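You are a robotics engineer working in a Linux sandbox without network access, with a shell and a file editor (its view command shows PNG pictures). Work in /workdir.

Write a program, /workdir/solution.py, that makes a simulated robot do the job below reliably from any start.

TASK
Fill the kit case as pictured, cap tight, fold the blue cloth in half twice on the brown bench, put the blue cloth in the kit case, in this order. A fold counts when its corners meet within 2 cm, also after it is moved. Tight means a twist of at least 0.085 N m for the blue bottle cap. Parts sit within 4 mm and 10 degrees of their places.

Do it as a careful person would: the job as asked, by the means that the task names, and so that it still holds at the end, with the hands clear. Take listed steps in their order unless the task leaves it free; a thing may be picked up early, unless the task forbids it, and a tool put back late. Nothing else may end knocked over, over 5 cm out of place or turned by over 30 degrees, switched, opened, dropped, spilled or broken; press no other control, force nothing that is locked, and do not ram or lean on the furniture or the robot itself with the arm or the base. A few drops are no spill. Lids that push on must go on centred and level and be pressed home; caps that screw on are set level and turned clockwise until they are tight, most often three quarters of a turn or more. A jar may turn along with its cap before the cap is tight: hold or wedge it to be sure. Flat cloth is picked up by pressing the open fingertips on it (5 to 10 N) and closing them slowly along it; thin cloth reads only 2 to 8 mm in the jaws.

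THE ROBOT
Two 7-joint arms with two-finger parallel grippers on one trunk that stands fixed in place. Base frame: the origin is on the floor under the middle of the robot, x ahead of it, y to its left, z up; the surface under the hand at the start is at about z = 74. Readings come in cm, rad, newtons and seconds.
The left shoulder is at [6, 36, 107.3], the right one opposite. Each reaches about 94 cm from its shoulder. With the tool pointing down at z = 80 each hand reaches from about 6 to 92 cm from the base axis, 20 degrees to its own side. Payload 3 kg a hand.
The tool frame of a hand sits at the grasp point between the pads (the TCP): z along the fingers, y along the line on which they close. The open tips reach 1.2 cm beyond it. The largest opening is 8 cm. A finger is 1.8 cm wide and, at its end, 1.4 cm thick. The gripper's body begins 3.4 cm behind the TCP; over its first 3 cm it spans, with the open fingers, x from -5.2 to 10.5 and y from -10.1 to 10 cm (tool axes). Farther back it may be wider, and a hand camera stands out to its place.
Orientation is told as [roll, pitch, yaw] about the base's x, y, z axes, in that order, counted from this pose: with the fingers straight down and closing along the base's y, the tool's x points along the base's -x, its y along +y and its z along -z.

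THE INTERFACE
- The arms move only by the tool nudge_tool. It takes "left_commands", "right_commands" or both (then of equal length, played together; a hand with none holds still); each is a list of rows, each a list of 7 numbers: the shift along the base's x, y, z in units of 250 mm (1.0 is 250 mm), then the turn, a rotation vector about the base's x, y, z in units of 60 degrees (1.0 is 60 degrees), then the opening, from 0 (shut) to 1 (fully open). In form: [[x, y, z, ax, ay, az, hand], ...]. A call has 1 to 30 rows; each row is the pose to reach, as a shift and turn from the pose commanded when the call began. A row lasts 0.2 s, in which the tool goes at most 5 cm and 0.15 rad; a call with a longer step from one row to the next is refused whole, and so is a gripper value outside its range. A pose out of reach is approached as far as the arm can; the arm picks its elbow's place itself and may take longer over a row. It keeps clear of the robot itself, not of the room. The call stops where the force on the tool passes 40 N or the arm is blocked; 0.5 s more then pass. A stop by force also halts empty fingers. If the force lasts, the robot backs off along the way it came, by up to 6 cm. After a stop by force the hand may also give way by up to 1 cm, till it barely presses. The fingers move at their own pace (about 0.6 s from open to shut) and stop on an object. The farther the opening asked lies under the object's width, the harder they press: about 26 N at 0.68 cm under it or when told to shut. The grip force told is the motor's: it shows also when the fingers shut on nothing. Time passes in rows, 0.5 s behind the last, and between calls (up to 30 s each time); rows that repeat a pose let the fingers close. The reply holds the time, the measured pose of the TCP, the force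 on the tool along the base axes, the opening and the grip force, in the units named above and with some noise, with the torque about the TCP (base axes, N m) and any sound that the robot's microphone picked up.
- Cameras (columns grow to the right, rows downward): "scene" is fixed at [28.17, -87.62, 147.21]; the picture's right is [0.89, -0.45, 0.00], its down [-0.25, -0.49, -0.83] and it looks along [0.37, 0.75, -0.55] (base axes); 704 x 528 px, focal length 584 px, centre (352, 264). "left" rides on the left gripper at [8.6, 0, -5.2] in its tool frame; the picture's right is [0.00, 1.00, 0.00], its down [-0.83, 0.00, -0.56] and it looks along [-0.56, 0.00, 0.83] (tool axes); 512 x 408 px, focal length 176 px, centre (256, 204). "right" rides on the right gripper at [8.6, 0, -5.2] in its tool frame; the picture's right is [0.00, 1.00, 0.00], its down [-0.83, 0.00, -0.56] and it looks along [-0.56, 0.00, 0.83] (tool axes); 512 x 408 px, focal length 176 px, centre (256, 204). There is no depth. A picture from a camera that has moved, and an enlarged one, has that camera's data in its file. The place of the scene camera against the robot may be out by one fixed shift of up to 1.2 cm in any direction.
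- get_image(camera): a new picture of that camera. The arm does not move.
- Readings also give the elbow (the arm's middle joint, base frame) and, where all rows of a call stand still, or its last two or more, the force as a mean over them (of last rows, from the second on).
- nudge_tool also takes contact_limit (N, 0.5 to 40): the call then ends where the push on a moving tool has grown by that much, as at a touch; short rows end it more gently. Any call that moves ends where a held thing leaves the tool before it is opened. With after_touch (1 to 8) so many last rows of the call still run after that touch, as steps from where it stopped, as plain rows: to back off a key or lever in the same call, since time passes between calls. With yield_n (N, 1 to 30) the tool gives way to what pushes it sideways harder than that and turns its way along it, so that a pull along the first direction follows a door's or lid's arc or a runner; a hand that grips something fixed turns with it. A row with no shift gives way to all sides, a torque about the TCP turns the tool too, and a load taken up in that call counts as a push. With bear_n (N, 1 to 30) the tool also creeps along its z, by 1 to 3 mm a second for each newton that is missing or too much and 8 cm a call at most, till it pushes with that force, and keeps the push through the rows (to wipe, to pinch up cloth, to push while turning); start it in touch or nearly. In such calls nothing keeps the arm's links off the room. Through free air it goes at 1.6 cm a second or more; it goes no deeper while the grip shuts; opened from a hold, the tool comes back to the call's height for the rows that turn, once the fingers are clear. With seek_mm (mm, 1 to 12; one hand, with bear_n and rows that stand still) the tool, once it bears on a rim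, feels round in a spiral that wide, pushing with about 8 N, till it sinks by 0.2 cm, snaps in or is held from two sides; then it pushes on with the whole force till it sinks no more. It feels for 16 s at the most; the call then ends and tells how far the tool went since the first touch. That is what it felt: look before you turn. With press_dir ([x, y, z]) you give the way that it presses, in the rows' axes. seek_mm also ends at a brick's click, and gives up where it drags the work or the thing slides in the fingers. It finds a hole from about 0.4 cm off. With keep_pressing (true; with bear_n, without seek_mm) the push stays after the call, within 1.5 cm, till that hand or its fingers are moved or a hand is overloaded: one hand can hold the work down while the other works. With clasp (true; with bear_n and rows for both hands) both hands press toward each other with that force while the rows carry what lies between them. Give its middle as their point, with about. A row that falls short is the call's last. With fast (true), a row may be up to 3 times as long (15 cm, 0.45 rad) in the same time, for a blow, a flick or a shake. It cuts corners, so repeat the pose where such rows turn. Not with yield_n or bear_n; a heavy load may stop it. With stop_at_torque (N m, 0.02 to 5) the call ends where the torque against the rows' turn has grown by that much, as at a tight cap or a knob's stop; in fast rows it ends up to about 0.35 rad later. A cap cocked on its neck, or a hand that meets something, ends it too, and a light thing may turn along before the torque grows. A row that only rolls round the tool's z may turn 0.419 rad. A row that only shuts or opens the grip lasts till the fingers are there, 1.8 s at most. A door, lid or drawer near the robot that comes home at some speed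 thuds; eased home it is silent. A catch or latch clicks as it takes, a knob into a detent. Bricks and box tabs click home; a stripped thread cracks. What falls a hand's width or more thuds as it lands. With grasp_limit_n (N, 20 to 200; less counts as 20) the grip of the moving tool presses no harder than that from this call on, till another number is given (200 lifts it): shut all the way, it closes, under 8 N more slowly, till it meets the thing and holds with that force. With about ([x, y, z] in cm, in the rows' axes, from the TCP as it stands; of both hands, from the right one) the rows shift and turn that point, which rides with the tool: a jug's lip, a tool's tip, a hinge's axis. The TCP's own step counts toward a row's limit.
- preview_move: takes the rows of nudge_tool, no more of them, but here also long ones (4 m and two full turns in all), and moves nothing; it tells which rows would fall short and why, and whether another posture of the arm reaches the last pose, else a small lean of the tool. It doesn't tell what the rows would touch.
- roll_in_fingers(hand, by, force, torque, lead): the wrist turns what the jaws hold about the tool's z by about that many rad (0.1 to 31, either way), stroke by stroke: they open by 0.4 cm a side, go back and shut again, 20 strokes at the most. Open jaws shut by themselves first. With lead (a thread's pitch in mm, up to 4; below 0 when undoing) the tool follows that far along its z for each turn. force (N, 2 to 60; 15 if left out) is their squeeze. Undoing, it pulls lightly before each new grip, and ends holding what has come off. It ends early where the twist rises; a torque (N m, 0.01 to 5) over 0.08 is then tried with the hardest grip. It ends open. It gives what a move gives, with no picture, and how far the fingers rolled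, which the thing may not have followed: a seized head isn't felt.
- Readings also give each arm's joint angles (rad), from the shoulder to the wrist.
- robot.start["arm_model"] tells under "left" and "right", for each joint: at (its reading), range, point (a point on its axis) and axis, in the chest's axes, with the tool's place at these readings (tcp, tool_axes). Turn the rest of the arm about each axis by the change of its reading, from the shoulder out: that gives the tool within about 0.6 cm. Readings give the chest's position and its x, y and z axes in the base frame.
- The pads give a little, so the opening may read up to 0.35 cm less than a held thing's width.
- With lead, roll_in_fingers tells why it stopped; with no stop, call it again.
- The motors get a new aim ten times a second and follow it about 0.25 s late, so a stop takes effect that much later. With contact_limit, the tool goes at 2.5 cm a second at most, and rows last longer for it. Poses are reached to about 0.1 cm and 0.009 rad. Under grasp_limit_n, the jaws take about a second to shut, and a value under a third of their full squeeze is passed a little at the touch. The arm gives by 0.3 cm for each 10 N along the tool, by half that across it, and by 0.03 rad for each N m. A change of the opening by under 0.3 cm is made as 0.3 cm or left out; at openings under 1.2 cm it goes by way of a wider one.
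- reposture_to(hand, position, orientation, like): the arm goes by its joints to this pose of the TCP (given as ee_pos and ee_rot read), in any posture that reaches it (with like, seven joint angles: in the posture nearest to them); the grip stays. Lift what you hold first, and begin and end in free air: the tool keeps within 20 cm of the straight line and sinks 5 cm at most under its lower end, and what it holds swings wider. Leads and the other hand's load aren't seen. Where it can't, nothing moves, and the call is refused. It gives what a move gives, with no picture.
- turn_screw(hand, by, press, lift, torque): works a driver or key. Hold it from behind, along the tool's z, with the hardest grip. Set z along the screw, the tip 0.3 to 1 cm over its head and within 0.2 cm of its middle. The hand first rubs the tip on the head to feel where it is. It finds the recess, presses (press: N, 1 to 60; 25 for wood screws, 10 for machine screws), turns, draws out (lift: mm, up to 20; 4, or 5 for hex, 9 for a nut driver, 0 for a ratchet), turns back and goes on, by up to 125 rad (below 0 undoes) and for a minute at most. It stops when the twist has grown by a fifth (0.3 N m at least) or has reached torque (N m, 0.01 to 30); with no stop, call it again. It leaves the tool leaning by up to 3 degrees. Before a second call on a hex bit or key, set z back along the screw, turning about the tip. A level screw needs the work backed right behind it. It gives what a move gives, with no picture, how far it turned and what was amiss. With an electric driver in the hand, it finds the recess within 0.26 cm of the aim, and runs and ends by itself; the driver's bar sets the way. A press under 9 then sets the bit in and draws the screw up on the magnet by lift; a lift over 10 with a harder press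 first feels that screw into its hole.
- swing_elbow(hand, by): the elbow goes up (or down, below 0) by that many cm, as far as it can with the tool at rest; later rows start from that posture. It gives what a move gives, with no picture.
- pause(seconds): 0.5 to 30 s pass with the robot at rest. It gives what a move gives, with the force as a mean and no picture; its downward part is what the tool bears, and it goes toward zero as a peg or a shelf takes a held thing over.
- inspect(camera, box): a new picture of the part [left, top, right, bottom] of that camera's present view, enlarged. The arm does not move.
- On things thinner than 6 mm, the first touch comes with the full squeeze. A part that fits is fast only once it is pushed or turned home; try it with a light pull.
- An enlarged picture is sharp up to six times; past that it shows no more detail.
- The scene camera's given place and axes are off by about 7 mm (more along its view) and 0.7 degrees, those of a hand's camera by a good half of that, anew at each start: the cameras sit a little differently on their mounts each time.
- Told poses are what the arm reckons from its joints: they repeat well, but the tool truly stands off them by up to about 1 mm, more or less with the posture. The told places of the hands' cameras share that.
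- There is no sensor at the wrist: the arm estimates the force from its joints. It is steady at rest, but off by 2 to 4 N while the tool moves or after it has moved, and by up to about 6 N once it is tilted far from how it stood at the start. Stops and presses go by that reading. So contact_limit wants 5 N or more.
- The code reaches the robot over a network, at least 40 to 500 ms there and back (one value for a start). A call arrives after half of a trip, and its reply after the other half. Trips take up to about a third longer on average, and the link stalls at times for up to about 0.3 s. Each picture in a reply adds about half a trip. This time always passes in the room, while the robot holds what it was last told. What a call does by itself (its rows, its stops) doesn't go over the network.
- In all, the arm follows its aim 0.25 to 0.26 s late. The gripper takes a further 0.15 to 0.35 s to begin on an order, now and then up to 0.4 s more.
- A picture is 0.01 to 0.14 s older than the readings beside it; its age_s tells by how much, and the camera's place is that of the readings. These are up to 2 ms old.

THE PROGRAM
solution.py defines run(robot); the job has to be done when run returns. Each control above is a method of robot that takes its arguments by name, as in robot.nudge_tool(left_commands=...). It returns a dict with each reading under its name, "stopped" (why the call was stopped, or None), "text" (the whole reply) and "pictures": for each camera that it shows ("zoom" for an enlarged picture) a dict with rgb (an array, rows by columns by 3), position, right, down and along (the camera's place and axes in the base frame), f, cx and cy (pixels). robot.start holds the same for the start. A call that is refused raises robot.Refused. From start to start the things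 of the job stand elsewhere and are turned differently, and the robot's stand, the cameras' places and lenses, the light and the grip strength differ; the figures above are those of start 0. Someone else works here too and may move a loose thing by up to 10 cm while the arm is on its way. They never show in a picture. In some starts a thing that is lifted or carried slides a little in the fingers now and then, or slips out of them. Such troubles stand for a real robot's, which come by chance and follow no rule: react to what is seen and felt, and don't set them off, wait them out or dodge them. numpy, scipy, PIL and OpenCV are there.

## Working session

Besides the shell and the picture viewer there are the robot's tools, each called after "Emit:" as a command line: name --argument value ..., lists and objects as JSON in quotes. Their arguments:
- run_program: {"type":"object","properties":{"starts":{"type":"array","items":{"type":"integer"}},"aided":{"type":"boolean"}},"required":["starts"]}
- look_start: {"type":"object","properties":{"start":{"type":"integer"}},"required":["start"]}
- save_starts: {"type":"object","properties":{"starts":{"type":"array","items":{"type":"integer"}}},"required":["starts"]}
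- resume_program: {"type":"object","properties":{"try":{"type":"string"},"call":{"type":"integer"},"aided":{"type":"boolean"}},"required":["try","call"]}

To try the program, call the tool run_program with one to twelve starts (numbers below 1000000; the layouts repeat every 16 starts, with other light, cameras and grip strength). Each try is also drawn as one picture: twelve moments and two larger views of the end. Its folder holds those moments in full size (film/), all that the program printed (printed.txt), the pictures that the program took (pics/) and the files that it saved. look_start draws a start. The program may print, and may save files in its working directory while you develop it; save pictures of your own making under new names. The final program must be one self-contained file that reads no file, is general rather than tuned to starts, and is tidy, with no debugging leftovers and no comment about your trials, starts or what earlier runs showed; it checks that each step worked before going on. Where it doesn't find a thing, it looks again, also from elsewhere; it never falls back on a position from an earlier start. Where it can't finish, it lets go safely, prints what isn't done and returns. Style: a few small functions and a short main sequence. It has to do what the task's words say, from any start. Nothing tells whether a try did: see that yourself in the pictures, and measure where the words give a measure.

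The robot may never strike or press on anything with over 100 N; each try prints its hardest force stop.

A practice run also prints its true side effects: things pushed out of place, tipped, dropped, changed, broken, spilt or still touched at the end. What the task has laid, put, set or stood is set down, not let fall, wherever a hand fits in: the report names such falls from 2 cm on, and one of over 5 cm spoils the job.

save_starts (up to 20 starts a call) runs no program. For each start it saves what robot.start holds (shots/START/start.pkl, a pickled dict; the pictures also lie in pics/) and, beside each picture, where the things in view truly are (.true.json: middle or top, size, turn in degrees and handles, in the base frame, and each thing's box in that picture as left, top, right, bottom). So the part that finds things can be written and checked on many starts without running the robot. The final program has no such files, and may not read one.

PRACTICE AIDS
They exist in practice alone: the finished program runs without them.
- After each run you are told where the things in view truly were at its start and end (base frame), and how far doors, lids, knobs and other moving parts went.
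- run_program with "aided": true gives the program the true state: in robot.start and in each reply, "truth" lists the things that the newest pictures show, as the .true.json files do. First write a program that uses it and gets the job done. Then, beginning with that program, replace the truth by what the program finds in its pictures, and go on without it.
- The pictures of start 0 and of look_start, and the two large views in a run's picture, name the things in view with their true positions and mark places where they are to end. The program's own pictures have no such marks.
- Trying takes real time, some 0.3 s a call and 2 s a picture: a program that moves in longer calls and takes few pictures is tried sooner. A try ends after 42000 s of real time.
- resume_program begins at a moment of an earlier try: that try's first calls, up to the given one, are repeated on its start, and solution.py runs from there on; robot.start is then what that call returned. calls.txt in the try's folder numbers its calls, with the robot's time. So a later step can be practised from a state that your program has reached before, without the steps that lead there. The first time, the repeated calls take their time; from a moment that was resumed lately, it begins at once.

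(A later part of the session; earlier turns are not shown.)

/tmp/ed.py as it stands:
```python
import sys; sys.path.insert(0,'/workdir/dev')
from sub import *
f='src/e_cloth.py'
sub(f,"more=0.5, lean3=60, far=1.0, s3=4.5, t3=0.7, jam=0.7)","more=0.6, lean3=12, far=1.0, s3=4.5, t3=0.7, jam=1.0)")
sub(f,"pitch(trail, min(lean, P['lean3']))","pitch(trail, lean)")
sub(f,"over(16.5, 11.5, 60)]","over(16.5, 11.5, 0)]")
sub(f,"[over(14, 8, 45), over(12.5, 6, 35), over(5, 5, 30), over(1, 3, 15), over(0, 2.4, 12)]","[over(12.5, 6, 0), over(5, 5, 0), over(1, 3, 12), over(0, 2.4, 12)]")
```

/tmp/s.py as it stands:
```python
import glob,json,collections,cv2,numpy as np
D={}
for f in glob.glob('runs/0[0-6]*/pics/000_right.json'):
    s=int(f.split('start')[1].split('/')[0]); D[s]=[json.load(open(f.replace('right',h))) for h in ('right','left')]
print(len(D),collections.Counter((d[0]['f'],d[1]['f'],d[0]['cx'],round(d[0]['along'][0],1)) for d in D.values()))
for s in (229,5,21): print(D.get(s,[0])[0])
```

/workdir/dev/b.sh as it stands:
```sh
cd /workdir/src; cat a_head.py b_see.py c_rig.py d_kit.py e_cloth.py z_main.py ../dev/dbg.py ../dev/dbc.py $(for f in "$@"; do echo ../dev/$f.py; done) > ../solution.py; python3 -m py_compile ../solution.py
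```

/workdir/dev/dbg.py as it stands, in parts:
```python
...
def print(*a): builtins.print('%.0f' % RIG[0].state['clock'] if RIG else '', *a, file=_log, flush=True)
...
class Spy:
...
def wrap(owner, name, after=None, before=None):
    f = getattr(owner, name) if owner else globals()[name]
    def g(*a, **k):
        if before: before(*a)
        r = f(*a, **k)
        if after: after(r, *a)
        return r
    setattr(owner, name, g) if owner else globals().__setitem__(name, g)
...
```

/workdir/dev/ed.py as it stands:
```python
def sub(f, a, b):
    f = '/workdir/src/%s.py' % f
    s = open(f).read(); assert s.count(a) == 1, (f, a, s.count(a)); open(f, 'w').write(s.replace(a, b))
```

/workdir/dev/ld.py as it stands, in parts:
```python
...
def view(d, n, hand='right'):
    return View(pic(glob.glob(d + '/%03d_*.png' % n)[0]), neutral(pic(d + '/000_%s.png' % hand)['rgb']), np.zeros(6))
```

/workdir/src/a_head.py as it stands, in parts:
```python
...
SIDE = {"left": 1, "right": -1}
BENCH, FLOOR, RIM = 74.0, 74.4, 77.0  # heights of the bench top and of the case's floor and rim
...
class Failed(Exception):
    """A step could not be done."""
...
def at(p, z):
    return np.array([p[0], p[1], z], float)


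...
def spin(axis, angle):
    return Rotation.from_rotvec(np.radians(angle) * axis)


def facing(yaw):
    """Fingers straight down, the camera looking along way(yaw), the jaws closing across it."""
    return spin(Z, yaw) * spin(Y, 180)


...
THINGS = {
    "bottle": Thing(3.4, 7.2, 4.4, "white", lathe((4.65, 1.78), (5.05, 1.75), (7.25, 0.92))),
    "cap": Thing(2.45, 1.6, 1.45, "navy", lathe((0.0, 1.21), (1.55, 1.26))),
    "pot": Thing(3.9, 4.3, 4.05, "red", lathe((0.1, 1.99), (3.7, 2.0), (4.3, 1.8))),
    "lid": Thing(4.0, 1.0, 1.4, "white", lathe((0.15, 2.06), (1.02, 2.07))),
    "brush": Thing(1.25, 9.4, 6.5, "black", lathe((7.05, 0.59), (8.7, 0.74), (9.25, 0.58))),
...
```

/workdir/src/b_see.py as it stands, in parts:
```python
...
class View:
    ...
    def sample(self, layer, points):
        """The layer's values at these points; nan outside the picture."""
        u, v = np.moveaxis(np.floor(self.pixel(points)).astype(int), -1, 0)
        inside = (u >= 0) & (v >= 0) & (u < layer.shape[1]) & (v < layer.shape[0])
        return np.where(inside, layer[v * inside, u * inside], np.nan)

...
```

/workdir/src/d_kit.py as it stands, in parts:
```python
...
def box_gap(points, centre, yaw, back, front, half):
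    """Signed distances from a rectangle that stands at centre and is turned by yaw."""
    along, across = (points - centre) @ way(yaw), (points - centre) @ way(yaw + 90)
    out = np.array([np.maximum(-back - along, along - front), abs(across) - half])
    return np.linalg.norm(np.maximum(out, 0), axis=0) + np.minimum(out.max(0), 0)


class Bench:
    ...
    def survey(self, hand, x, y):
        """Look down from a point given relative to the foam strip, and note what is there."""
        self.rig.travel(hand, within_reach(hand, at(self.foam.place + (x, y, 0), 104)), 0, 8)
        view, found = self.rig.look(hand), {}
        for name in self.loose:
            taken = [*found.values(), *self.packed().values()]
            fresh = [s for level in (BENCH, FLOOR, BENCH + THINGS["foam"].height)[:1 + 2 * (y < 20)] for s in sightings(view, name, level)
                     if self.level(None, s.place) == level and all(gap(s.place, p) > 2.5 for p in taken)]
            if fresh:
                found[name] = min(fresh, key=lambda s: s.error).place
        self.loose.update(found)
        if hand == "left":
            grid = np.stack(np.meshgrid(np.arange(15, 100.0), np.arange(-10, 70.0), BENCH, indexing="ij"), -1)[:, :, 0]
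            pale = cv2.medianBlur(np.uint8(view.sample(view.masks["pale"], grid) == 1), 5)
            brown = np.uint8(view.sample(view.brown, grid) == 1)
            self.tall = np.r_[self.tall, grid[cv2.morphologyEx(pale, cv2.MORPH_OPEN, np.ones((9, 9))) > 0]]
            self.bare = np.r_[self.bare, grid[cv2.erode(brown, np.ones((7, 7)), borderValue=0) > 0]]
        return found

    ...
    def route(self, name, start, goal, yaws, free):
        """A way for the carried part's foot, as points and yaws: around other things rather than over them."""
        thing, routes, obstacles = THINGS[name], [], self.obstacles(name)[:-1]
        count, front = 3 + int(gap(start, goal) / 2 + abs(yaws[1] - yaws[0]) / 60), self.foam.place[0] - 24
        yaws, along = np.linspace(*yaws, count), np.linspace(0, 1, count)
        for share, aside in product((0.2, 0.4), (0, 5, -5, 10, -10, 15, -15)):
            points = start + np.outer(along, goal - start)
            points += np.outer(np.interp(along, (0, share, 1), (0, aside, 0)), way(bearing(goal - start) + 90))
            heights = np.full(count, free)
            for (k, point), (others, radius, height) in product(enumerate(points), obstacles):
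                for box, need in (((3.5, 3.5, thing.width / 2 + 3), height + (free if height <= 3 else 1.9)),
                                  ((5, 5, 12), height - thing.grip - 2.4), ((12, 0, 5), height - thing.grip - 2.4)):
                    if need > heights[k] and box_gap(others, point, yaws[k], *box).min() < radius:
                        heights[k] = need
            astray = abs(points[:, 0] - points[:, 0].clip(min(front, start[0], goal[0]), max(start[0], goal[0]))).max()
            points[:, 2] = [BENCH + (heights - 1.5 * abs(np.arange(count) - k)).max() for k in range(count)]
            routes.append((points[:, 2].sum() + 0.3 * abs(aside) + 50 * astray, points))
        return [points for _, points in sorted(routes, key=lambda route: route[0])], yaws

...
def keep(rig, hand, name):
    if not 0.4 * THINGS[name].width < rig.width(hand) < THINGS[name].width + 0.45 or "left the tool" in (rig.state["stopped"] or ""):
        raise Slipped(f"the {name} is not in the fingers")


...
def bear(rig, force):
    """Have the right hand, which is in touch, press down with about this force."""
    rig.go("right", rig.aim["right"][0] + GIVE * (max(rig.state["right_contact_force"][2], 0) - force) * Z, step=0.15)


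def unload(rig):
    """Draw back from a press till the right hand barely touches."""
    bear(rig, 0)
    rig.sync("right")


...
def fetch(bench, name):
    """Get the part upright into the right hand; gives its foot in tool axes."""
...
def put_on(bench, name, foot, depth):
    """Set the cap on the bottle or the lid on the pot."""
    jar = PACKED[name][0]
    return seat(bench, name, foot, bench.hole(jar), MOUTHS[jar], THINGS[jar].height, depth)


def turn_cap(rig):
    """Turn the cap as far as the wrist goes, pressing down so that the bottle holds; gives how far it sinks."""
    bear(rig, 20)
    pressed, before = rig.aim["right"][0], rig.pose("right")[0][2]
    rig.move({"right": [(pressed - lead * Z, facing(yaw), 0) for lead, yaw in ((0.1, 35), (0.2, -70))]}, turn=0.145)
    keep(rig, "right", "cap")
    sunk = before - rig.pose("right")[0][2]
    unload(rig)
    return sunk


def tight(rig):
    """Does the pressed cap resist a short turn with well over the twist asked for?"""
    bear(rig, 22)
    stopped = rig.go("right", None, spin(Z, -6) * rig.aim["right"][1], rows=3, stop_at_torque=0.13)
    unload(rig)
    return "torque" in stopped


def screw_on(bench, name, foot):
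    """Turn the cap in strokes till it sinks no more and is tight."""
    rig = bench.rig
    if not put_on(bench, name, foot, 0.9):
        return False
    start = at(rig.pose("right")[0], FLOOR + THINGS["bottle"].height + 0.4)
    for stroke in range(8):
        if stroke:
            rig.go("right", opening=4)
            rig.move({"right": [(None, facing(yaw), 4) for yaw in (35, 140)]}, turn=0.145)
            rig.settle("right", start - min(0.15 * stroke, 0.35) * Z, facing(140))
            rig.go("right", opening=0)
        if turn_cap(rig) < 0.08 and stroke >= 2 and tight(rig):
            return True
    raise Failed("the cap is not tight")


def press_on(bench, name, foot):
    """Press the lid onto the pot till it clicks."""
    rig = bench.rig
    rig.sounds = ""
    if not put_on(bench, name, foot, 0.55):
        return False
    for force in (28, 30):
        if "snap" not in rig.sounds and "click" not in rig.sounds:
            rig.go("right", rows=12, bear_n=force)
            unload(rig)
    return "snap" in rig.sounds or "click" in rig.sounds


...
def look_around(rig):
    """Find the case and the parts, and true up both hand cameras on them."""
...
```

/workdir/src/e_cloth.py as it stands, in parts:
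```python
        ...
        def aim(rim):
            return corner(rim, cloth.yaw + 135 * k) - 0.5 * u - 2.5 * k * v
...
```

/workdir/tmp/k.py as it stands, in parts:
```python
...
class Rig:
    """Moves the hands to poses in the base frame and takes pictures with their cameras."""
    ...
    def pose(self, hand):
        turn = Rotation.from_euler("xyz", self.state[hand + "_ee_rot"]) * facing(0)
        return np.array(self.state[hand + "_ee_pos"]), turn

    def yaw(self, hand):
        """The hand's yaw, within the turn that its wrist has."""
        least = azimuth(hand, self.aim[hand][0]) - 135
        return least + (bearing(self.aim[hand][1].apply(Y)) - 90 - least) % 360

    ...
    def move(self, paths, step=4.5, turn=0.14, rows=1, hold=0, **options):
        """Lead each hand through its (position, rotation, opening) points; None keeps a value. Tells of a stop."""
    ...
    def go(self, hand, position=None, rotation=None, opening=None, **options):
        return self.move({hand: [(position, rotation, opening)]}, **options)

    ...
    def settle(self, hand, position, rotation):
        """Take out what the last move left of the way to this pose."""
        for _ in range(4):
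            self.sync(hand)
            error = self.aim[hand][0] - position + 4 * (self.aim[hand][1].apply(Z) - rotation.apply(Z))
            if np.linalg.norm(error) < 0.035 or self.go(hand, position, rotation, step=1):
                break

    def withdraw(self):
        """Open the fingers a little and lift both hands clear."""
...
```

Emit:
resume_program --try "215_start399" --call 147 --aided true

```text
start 399: the program ran to its end; ended at 896 s after 275 calls; force stops 0; side effects: kit cap is still touched; picture: runs/219_start399/film.png
truly, at the start (base frame, cm): silver dip bottle middle [58.3, 35.1, 77.6], turned 6.0 degrees; red polish pot middle [40.8, 33.1, 76.1], turned 111.0 degrees; round brush middle [58.0, 19.9, 79.2], turned 88.0 degrees; blue bottle cap middle [33.4, 16.9, 74.8], turned -130.0 degrees; white pot lid middle [25.6, 20.6, 74.5], turned 136.0 degrees; blue cloth middle [41.8, -2.0, 74.0], its own corners [[24.9, 12.4, 74.1], [27.4, -17.7, 74.1], [57.7, -15.8, 74.1], [55.2, 14.3, 74.1]], 100% lying open; brown bench top [54.0, -2.0, 74.0], turned -90.0 degrees; kit case top [36.0, -32.0, 74.4], turned -90.0 degrees; care kit leaflet middle [73.2, -14.8, 87.3], turned -95.0 degrees; brush block middle [58.0, 19.9, 75.2], turned -92.0 degrees; kit case middle [39.0, -32.0, 75.5], turned -90.0 degrees
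truly, at the end (base frame, cm): silver dip bottle middle [49.6, -25.3, 78.0], turned 92.0 degrees; red polish pot middle [40.8, 33.1, 76.1], turned 111.0 degrees; round brush middle [58.0, 19.9, 79.2], turned 88.0 degrees; blue bottle cap middle [49.6, -25.3, 81.0], turned 123.0 degrees; white pot lid middle [25.6, 20.6, 74.5], turned 136.0 degrees; blue cloth middle [41.8, -2.0, 74.0], its own corners [[24.9, 12.4, 74.1], [27.4, -17.7, 74.1], [57.7, -15.8, 74.1], [55.2, 14.3, 74.1]], 100% lying open; brown bench top [54.0, -2.0, 74.0], turned -90.0 degrees; kit case top [36.1, -31.9, 74.4], turned -90.0 degrees; kit case middle [39.1, -31.9, 75.5], turned -90.0 degrees; care kit leaflet middle [73.2, -14.8, 87.3], turned -95.0 degrees
```

```bash
cd /workdir && cat runs/218_*/log.txt runs/219_*/log.txt | cut -c1-220
```

```text
406 0 81.65 42.9 ['-(17 0.04)', '-(15 0.05)', '-(15 0.02)', '-(14 0.03)', '-(13 0.02)', '-(13 0.04)', '-(15 0.05)'] 39.0
559 2.1 81.65 21.9 ['-(15 0.06)', '-(13 0.08)', '-(12 0.01)', '-(15 0.08)', '-(15 0.08)', '-(13 0.05)', '-(13 0.12)'] 40.0
709 0 81.95 43.1 ['-(12 0.01)', '-(15 0.03)', '-(15 0.02)', '-(15 0.03)', '-(15 -0.01)', '-(15 0.03)', '-(14 0.00)'] 42.0
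857 2.1 81.95 20.3 ['-(12 0.09)', '-(12 0.07)', '-(12 0.03)', '-(14 0.02)', '-(15 0.07)', '-(14 0.06)', '-(14 0.08)'] 45.0
434 0 81.65 33.6 ['-(17 0.02)', '-(17 0.01)', '-(18 0.03)', '-(17 0.04)', '-(18 0.02)', '-(18 0.00)', '-(19 -0.01)'] 30.0
591 2.1 81.65 20.2 ['-(14 0.07)', '-(11 0.13)', '-(13 -0.01)', '-(16 0.00)', '-(16 0.00)', '-(16 0.00)', '-(13 0.25)'] 32.0
747 0 81.95 33.3 ['-(16 0.03)', '-(17 0.06)', '-(16 0.05)', '-(17 0.00)', '-(19 0.03)', '-(17 0.03)', '26'] 30.0
895 2.1 81.95 20.0 ['24', '-(11 0.23)', '-(10 0.28)', '-(10 0.24)', '-(14 0.20)', '-(14 0.23)', '26'] 31.0
```

```bash
cd /workdir && cat > dev/q1.py <<'EOF'


def run(robot):
    rig = Rig.__new__(Rig); rig.robot = Spy(robot); rig.state = robot.start; RIG.append(rig); rig.sounds = ""
    rig.aim = {hand: (*rig.pose(hand), 0 if hand == 'right' else 8) for hand in SIDE}
    start = rig.pose("right")[0] - 0.1 * X
    for force in (2, 12, 20, 27):
        line = []
        for torque in (0.08, 0.13, 0.2, 0.28, 0.36, 0.45, 0.6):
            rig.go("right", opening=4)
            rig.go("right", None, facing(60), 4)
            rig.settle("right", at(start, 81.65), facing(60))
            rig.go("right", opening=0)
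            out = ''
            for _ in range(6):
                bear(rig, force); f = rig.state['right_contact_force'][2]
                st = rig.go("right", None, spin(Z, -10) * rig.aim["right"][1], rows=5, stop_at_torque=torque); out += st[15:16] or '-'
                unload(rig)
            line.append('%s:%s' % (torque, out))
            if out.count('-') >= 5: break
        rig.robot.get_image(camera='scene')
        print(force, f, line, (TRUTH['cap']['yaw'] - TRUTH['bottle']['yaw']) % 360)
EOF
sh dev/b.sh q1
```

```text
(no output)
```

Emit:
resume_program --try "215_start56" --call 140 --aided true

```text
start 56: the program ran to its end; ended at 697 s after 320 calls; force stops 0; side effects: kit cap is still touched; picture: runs/220_start56/film.png
truly, at the start (base frame, cm): silver dip bottle middle [47.5, 26.4, 77.6], turned -97.0 degrees; red polish pot middle [53.3, 19.0, 76.1], turned 121.0 degrees; round brush middle [74.3, 18.1, 79.2], turned 71.0 degrees; blue bottle cap middle [42.1, 16.7, 74.8], turned 82.0 degrees; white pot lid middle [69.8, 35.3, 74.5], turned 95.0 degrees; blue cloth middle [56.9, -2.9, 74.0], its own corners [[41.0, 12.6, 74.1], [41.5, -17.7, 74.1], [71.9, -17.8, 74.1], [71.4, 12.5, 74.1]], 100% lying open; brown bench top [69.0, -2.0, 74.0], turned -90.0 degrees; kit case top [51.0, -32.0, 74.4], turned -90.0 degrees; kit case middle [54.0, -32.0, 75.5], turned -90.0 degrees; care kit leaflet middle [87.7, -13.6, 87.3], turned -102.0 degrees; brush block middle [74.3, 18.1, 75.2], turned -109.0 degrees
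truly, at the end (base frame, cm): silver dip bottle middle [65.3, -25.2, 78.0], turned -62.0 degrees; red polish pot middle [53.3, 19.0, 76.1], turned 121.0 degrees; round brush middle [74.3, 18.1, 79.2], turned 71.0 degrees; blue bottle cap middle [65.3, -25.2, 81.1], turned -24.0 degrees; white pot lid middle [69.8, 35.3, 74.5], turned 95.0 degrees; blue cloth middle [56.9, -2.9, 74.0], its own corners [[41.0, 12.6, 74.1], [41.5, -17.7, 74.1], [71.9, -17.8, 74.1], [71.4, 12.5, 74.1]], 100% lying open; brown bench top [69.0, -2.0, 74.0], turned -90.0 degrees; kit case top [51.6, -31.3, 74.4], turned -91.0 degrees; kit case middle [54.6, -31.4, 75.5], turned -91.0 degrees; care kit leaflet middle [87.7, -13.6, 87.3], turned -102.0 degrees; brush block middle [74.3, 18.1, 75.2], turned -109.0 degrees
```

```bash
cd /workdir && cat runs/220_*/log.txt | cut -c1-220
```

```text
288 2 0.3 ['0.08:4-----'] 39.0
382 12 8.1 ['0.08:342325', '0.13:3-2-5-', '0.2:----3-'] 39.0
521 20 14.9 ['0.08:552222', '0.13:423353', '0.2:--4333', '0.28:---3--'] 38.0
697 27 20.4 ['0.08:-23222', '0.13:-23222', '0.2:53-333', '0.28:-4-333', '0.36:------'] 38.0
```

```bash
cd /workdir && cat > dev/q2.py <<'EOF'
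exec(open('dev/ed.py').read())
s = open('src/d_kit.py').read()
a, b = s.index('def turn_cap(rig):'), s.index('def press_on(')
sub('d_kit', s[a:b], '''def turn_cap(rig):
    """Turn the cap by one stroke of the wrist, pressing down so that the bottle holds."""
    bear(rig, 22)
    pressed = rig.aim["right"][0]
    rig.move({"right": [(pressed - sunk * Z, facing(yaw), 0) for sunk, yaw in ((0.1, 35), (0.2, -70))]}, turn=0.145)
    keep(rig, "right", "cap")
    unload(rig)


def tight(rig):
    """Does the pressed cap resist a short turn with well over the twist asked for?"""
    bear(rig, 25)
    stopped = rig.go("right", None, spin(Z, -8) * rig.aim["right"][1], rows=4, stop_at_torque=0.14)
    unload(rig)
    return "torque" in stopped


def screw_on(bench, name, foot):
    """Give the cap two full turns, stroke by stroke, and go on till it is tight."""
    rig = bench.rig
    if not put_on(bench, name, foot, 0.9):
        return False
    start = at(rig.pose("right")[0], FLOOR + THINGS["bottle"].height + 0.4)
    for stroke in range(1, 9):
        turn_cap(rig)
        if stroke >= 4 and tight(rig):
            return True
        rig.go("right", opening=4)
        rig.move({"right": [(None, facing(yaw), 4) for yaw in (35, 140)]}, turn=0.145)
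        rig.settle("right", start - min(0.15 * stroke, 0.35) * Z, facing(140))
        rig.go("right", opening=0)
    raise Failed("the cap is not tight")


''')
EOF
python3 dev/q2.py; ls runs | grep -E "start(358|374|390|6|22|38|54)$" | tr '\n' ' '; cat runs/194_start358/log.txt | cut -c1-170 | head -40
```

```text
051_start6 062_start6 097_start22 183_start6 194_start358 195_start358 196_start374 204_start390 215_start54 74 locate #37 right bottle [0.12 0.01] 75 
108   seat bottle True 1 [78.82] [ 0.09 -0.02] 0.47
126 locate #64 right cap [ 0.07 -0.02] 83 
159   seat cap True 1 [82.05] [ 0.05 -0.05] 1.16
221 locate #109 right pot [ 0.05 -0.04] 76 
256   seat pot True 1 [78.51] [ 0.09 -0.09] 0.63
272 locate #135 left lid [-0.07 -0.  ] -84 
312 locate #154 right lid [ 0.04 -0.01] 82 
345   seat lid True 1 [79.56] [ 0.14 -0.02] 0.84
345   #173 heard: snap
370 locate #184 left brush [0.08 0.05] 13 
411 locate #205 right brush [ 0.07 -0.02] 82 
444   seat brush True 1 [80.98] [ 0.02 -0.06] 0.99
482   shut #242 right t0.6/0.19=0.19
504 STOP #252 stopped in row 5 (left hand): the force on the tool passed its limit at 53 N (the readings are from after the stop); the commanded
513   shut #256 left t0.2/0.16=0.19
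524 LAY 325 128 326 -175
544 f1err [ 0.3 -0.4  0.1] [1.1 0.4 0.1] [16.1 30.9]
544 F1 L 3 -4 1 R 11 4 1 size 16.1
573   shut #281 left t1.3/0.15=0.41
597 fold2 x -0.1  0.0 -0.6  y -0.3 -0.2 -0.9  z 0.0 1.0 1.2 top 3.1 [16.2 15.9] SP 1.6
614 fold2 x -0.1 -0.1 -0.6  y -0.3 -0.1 -0.9  z 0.0 0.7 0.8 top 3.1 [16.1 15.9] SP 1.3
616 DD 90 87 89 81
630   shut #304 right t0.9/0.28=0.6
648 case  x  0.2  0.8  0.3  y -0.2 -0.3 -1.4  z 0.1 0.7 0.5 top 3.7 [15.8 14.8] SP 1.5
648 short 1.5
648 short 1.5
663 case  x  0.1  0.8  0.5  y -0.2 -0.2  0.0  z 0.1 0.5 0.6 top 3.4 [16.  15.2] SP 1.0
663 short 0.3
663 The job is done.
```

Emit:
look_start --start 390

```text
clock: 0.0
left_ee_pos: [59.07, 34.88, 102.44]
left_ee_rot: [0.0, 0.0, 0.0]
left_contact_force: [0.0, 0.0, 0.0]
left_moment: [0.0, 0.0, 0.0]
left_width: 8.01
left_finger_force: 0.1
left_joint angles: [0.024, 0.002, -0.002, 2.194, 0.0, 0.948, 0.023]
left_elbow: [14.3, 35.79, 138.92]
right_ee_pos: [62.95, -19.66, 99.66]
right_ee_rot: [0.0, 0.0, 0.0]
right_contact_force: [0.0, 0.0, 0.0]
right_moment: [0.0, 0.0, 0.0]
right_width: 8.01
right_finger_force: 0.1
right_joint angles: [0.204, 0.209, 0.079, 1.997, -0.021, 0.935, 0.291]
right_elbow: [20.21, -32.37, 136.48]
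chest position: [0.01, 0.01, 107.3]
chest axes: [[1.0, 0.0004, 0.0], [-0.0004, 1.0, 0.0], [0.0, 0.0, 1.0]]
pictures: runs/221_start390/pics/000_scene.png, runs/221_start390/pics/000_right.png, runs/221_start390/pics/000_left.png
```

```bash
cd /workdir && ls runs/204_start390 runs/204_start390/film; ls keep/390pics | grep -v json | tr '\n' ' '; cat dev/pn.py
```

```text
runs/204_start390:
calls.txt
film
film.png
pics
printed.txt
solution.py

runs/204_start390/film:
00_0s.png
01_42s.png
02_74s.png
03_116s.png
04_166s.png
05_244s.png
06_311s.png
07_438s.png
08_601s.png
09_785s.png
10_874s.png
11_970s.png
000_left.png 000_right.png 000_scene.png 004_zoom.png 006_zoom.png 009_zoom.png 011_zoom.png 014_zoom.png 016_zoom.png 020_zoom.png 024_zoom.png 027_zoom.png 029_zoom.png 032_zoom.png 034_zoom.png 037_zoom.png 039_zoom.png 042_zoom.png 046_zoom.png 062_zoom.png 077_zoom.png 080_zoom.png 096_zoom.png 099_zoom.png 103_zoom.png 118_zoom.png 161_zoom.png 164_zoom.png 175_zoom.png 179_zoom.png 182_zoom.png 198_zoom.png 210_zoom.png 213_zoom.png 224_zoom.png 233_zoom.png 247_zoom.png 295_zoom.png 439_zoom.png 444_zoom.png 457_zoom.png 466_zoom.png 480_zoom.png 491_zoom.png 494_zoom.png 496_zoom.png 498_zoom.png 505_zoom.png 520_zoom.png 521_zoom.png 529_zoom.png 533_zoom.png 535_zoom.png 537_zoom.png 551_zoom.png 556_zoom.png 559_zoom.png 561_zoom.png 574_zoom.png 581_zoom.png 589_zoom.png import sys,glob,cv2,numpy as np
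W=int(sys.argv[1]); cols=1600//W; ims=[]
for a in sys.argv[2:]:
    r,k=a.split(':')
    d=glob.glob(f'/workdir/runs/{r.replace("_","_start")}')[0]
    for i in k.split(','):
        im=cv2.resize(cv2.imread(glob.glob(d+'/pics/%03d_*.png'%int(i))[0]),(W,W*4//5),interpolation=cv2.INTER_AREA); cv2.putText(im,r+':'+i,(3,14),0,.5,(0,255,255),1); ims.append(im)
cols=min(cols,len(ims))
while len(ims)%cols: ims.append(ims[0]*0)
cv2.imwrite('/workdir/tmp/a.png',np.vstack([np.hstack(ims[i:i+cols]) for i in range(0,len(ims),cols)]))
```

View /workdir/runs/204_start390/film.png

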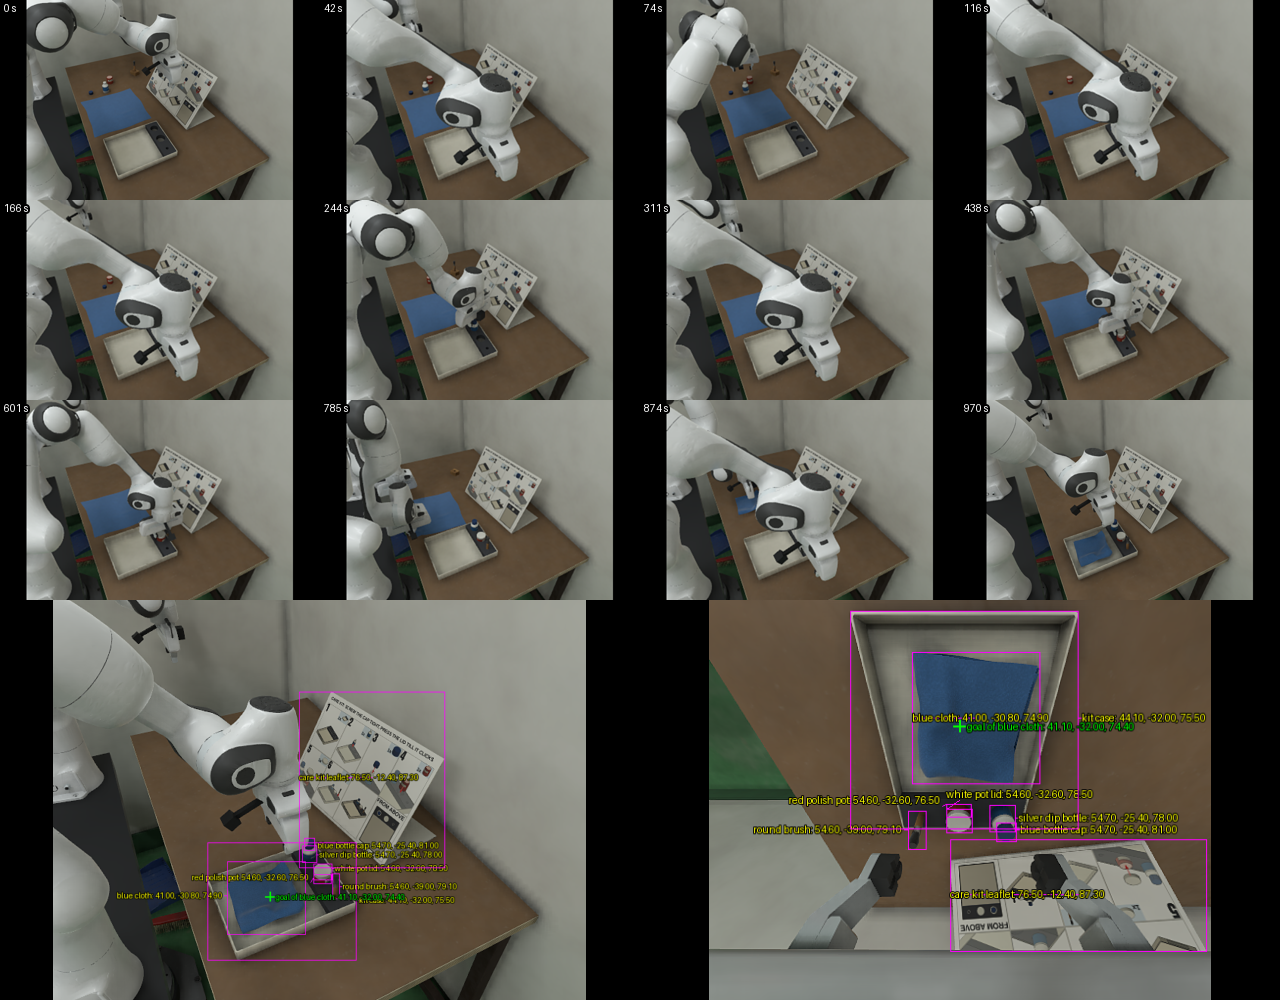

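```bash
cd /workdir && cat > dev/q1.py <<'EOF'

LAST = []
def _w(r, rig, tracks, options):
    if not LAST: return
    rig.robot.get_image(camera='scene')
    c = TRUTH['leaflet']['centre']; h = list(tracks)[0]
    print('#%d' % rig.robot.n, h, rig.pose(h)[0], int(rig.yaw(h)), *(('LEAFLET', c, TRUTH['leaflet']['yaw']) if c != LAST[-1] else ())); LAST.append(c)
wrap(Rig, 'play', _w)


def run(robot):
    rig = Rig(robot)
    bench = look_around(rig); LAST.append(0)
    fetch(bench, 'lid'); print(TRUTH['leaflet'])
    t = bench.tall; print([(x, t[t[:, 0] == x][:, 1].max()) for x in range(60, 100, 3) if (t[:, 0] == x).any()])
    rig.withdraw()
EOF
sh dev/b.sh q1
```

```text
(no output)
```

Emit:
run_program --starts '[390]' --aided true

```text
start 390: the program ran to its end; ended at 138 s after 82 calls; force stops 0; side effects: none; picture: runs/222_start390/film.png
truly, at the start (base frame, cm): silver dip bottle middle [42.4, 17.3, 77.6], turned 95.0 degrees; red polish pot middle [47.6, 25.9, 76.1], turned 19.0 degrees; round brush middle [65.8, 28.8, 79.2], turned 113.0 degrees; blue bottle cap middle [33.7, 19.5, 74.8], turned 112.0 degrees; white pot lid middle [74.7, 17.6, 74.5], turned -156.0 degrees; blue cloth middle [42.4, -1.1, 74.0], its own corners [[26.3, 14.2, 74.1], [27.2, -16.0, 74.1], [57.5, -15.8, 74.1], [56.7, 14.5, 74.1]], 100% lying open; brown bench top [59.0, -2.0, 74.0], turned -90.0 degrees; kit case top [41.0, -32.0, 74.4], turned -90.0 degrees; care kit leaflet middle [77.3, -9.7, 87.3], turned -85.0 degrees; brush block middle [65.8, 28.8, 75.2], turned -67.0 degrees; kit case middle [44.0, -32.0, 75.5], turned -90.0 degrees
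truly, at the end (base frame, cm): silver dip bottle middle [42.4, 17.3, 77.6], turned 95.0 degrees; red polish pot middle [47.6, 25.9, 76.1], turned 19.0 degrees; round brush middle [65.8, 28.8, 79.2], turned 113.0 degrees; blue bottle cap middle [33.7, 19.5, 74.8], turned 112.0 degrees; white pot lid middle [36.9, 28.8, 74.5], turned -97.0 degrees; blue cloth middle [42.4, -1.1, 74.0], its own corners [[26.3, 14.2, 74.1], [27.2, -16.0, 74.1], [57.5, -15.8, 74.1], [56.7, 14.5, 74.1]], 100% lying open; brown bench top [59.0, -2.0, 74.0], turned -90.0 degrees; kit case top [41.0, -32.0, 74.4], turned -90.0 degrees; brush block middle [65.8, 28.8, 75.2], turned -67.0 degrees
```

```bash
cd /workdir && cat runs/222_*/log.txt | cut -c1-420; ls runs/222_start390/pics | grep png | tr '\n' ' '
```

```text
72 #37 left [74.76 17.48 89.05] -85 LEAFLET [77.3, -9.7, 87.3] -85.0
72 locate #38 left lid [ 0.07 -0.02] -84 
75 #40 left [74.78 17.55 87.04] -84
81 #42 left [74.77 17.53 75.64] -84
83 #44 left [74.78 17.57 75.39] -84
85 #46 left [74.78 17.56 75.4 ] -85
92 #48 left [36.99 29.04 79.03] -22
94 #50 left [37.02 29.   77.29] -22
96 #53 left [36.96 28.97 76.21] -22
99 #55 left [37.03 28.95 75.34] -22
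101 #57 left [37.03 28.95 75.34] -22
104 #59 left [36.95 28.93 89.  ] -22
108 #61 left [44.   59.01 99.95] 0
115 #63 right [39.83 27.97 88.96] -20
115 locate #64 right lid [-0.03 -0.08] -20 
118 #66 right [36.94 28.9  87.03] -20
124 #68 right [36.96 28.89 75.62] -20
126 #70 right [36.96 28.87 75.43] -20
127 #72 right [36.95 28.97 75.35] -20
129 #74 right [36.96 28.98 75.47] -20
130 #76 right [37.02 28.81 75.36] -20
133 #78 right [37.   28.82 75.36] -20
133 {'name': 'care kit leaflet', 'centre': [77.3, -9.7, 87.3], 'size': [42.0, 19.3, 26.5], 'yaw': -85.0, 'tilt': 0, 'foot_top_z': [74.0, 100.5]}
133 [(63, np.float64(67.0)), (66, np.float64(69.0)), (69, np.float64(69.0)), (72, np.float64(69.0)), (75, np.float64(69.0)), (78, np.float64(11.0)), (81, np.float64(67.0)), (84, np.float64(69.0)), (87, np.float64(69.0)), (90, np.float64(69.0)), (93, np.float64(69.0))]
135 #80 right [37.   28.82 75.36] -20
138 #82 right [37.   28.92 88.96] -20
000_left.png 000_right.png 000_scene.png 004_zoom.png 006_zoom.png 009_zoom.png 011_zoom.png 014_zoom.png 016_zoom.png 020_zoom.png 024_zoom.png 027_zoom.png 029_zoom.png 032_zoom.png 034_zoom.png 037_zoom.png 039_zoom.png 042_zoom.png 044_zoom.png 047_scene.png 048_zoom.png 050_scene.png 053_scene.png 055_scene.png 057_scene.png 060_scene.png 062_scene.png 063_zoom.png 065_scene.png 067_scene.png 069_scene.png 071_scene.png 073_scene.png 076_scene.png 077_zoom.png 079_scene.png 081_scene.png 083_scene.png 085_scene.png 087_scene.png 089_scene.png 091_scene.png 093_scene.png 095_scene.png 
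```

```bash
cd /workdir && python3 dev/pn.py 520 222_390:0,47,48,53,60,95
```

```text
(no output)
```

View /workdir/tmp/a.png

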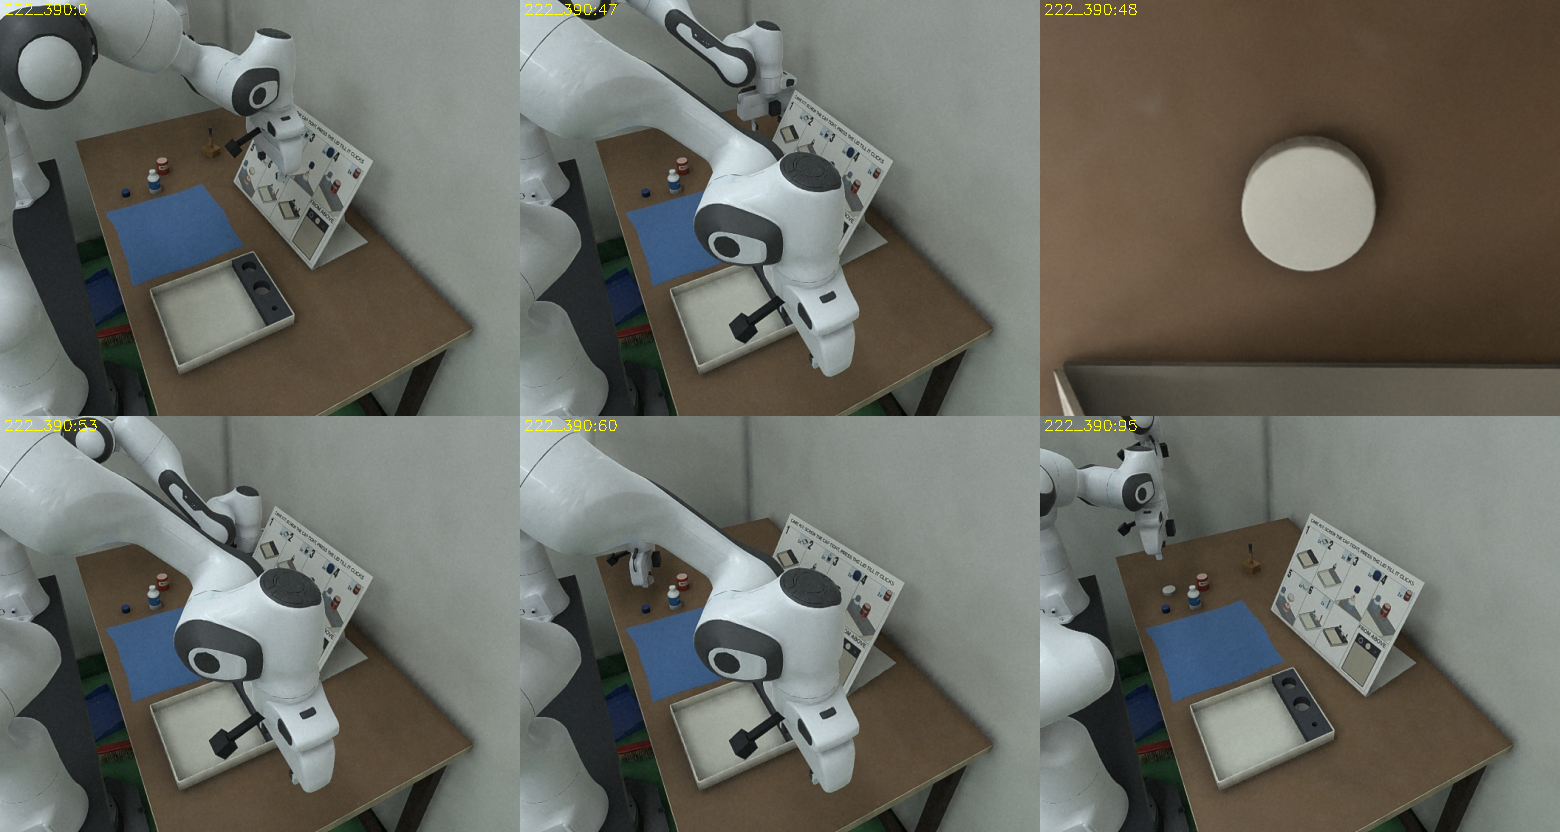

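```bash
cd /workdir && cat > dev/q2.py <<'EOF'
exec(open('dev/ed.py').read())
sub('d_kit', '''            points[:, 2] = [BENCH + (heights''', '''            brushing = -sum(box_gap(self.tall, point, yaw, 7, 7, 12).min(initial=0) for point, yaw in zip(points, yaws))
            points[:, 2] = [BENCH + (heights''')
sub('d_kit', "0.3 * abs(aside) + 50 * astray, points))", "0.3 * abs(aside) + 50 * astray + 10 * brushing, points))")
sub('d_kit', '''            pale = cv2.medianBlur(np.uint8(view.sample(view.masks["pale"], grid) == 1), 5)
''', '''            off_case = box_gap(grid, self.foam.place, self.foam.yaw, 28, 8, 16) > 0
            pale = cv2.medianBlur(np.uint8(off_case & (view.sample(view.masks["pale"], grid) == 1)), 5)
''')
EOF
python3 dev/q2.py; cat > dev/q1.py <<'EOF'

def _r(r, s, name, start, goal, yaws, free):
    p = r[0][0]; print('ROUTE', name, p[::3].round(0).astype(int).tolist(), 'top %.1f' % (p[:, 2].max() - BENCH), 'brush %.1f' % -sum(box_gap(s.tall, q, y, 7, 7, 12).min(initial=0) for q, y in zip(p, r[1])))
wrap(Bench, 'route', _r)
EOF
sh dev/b.sh q1 kit
```

```text
(no output)
```

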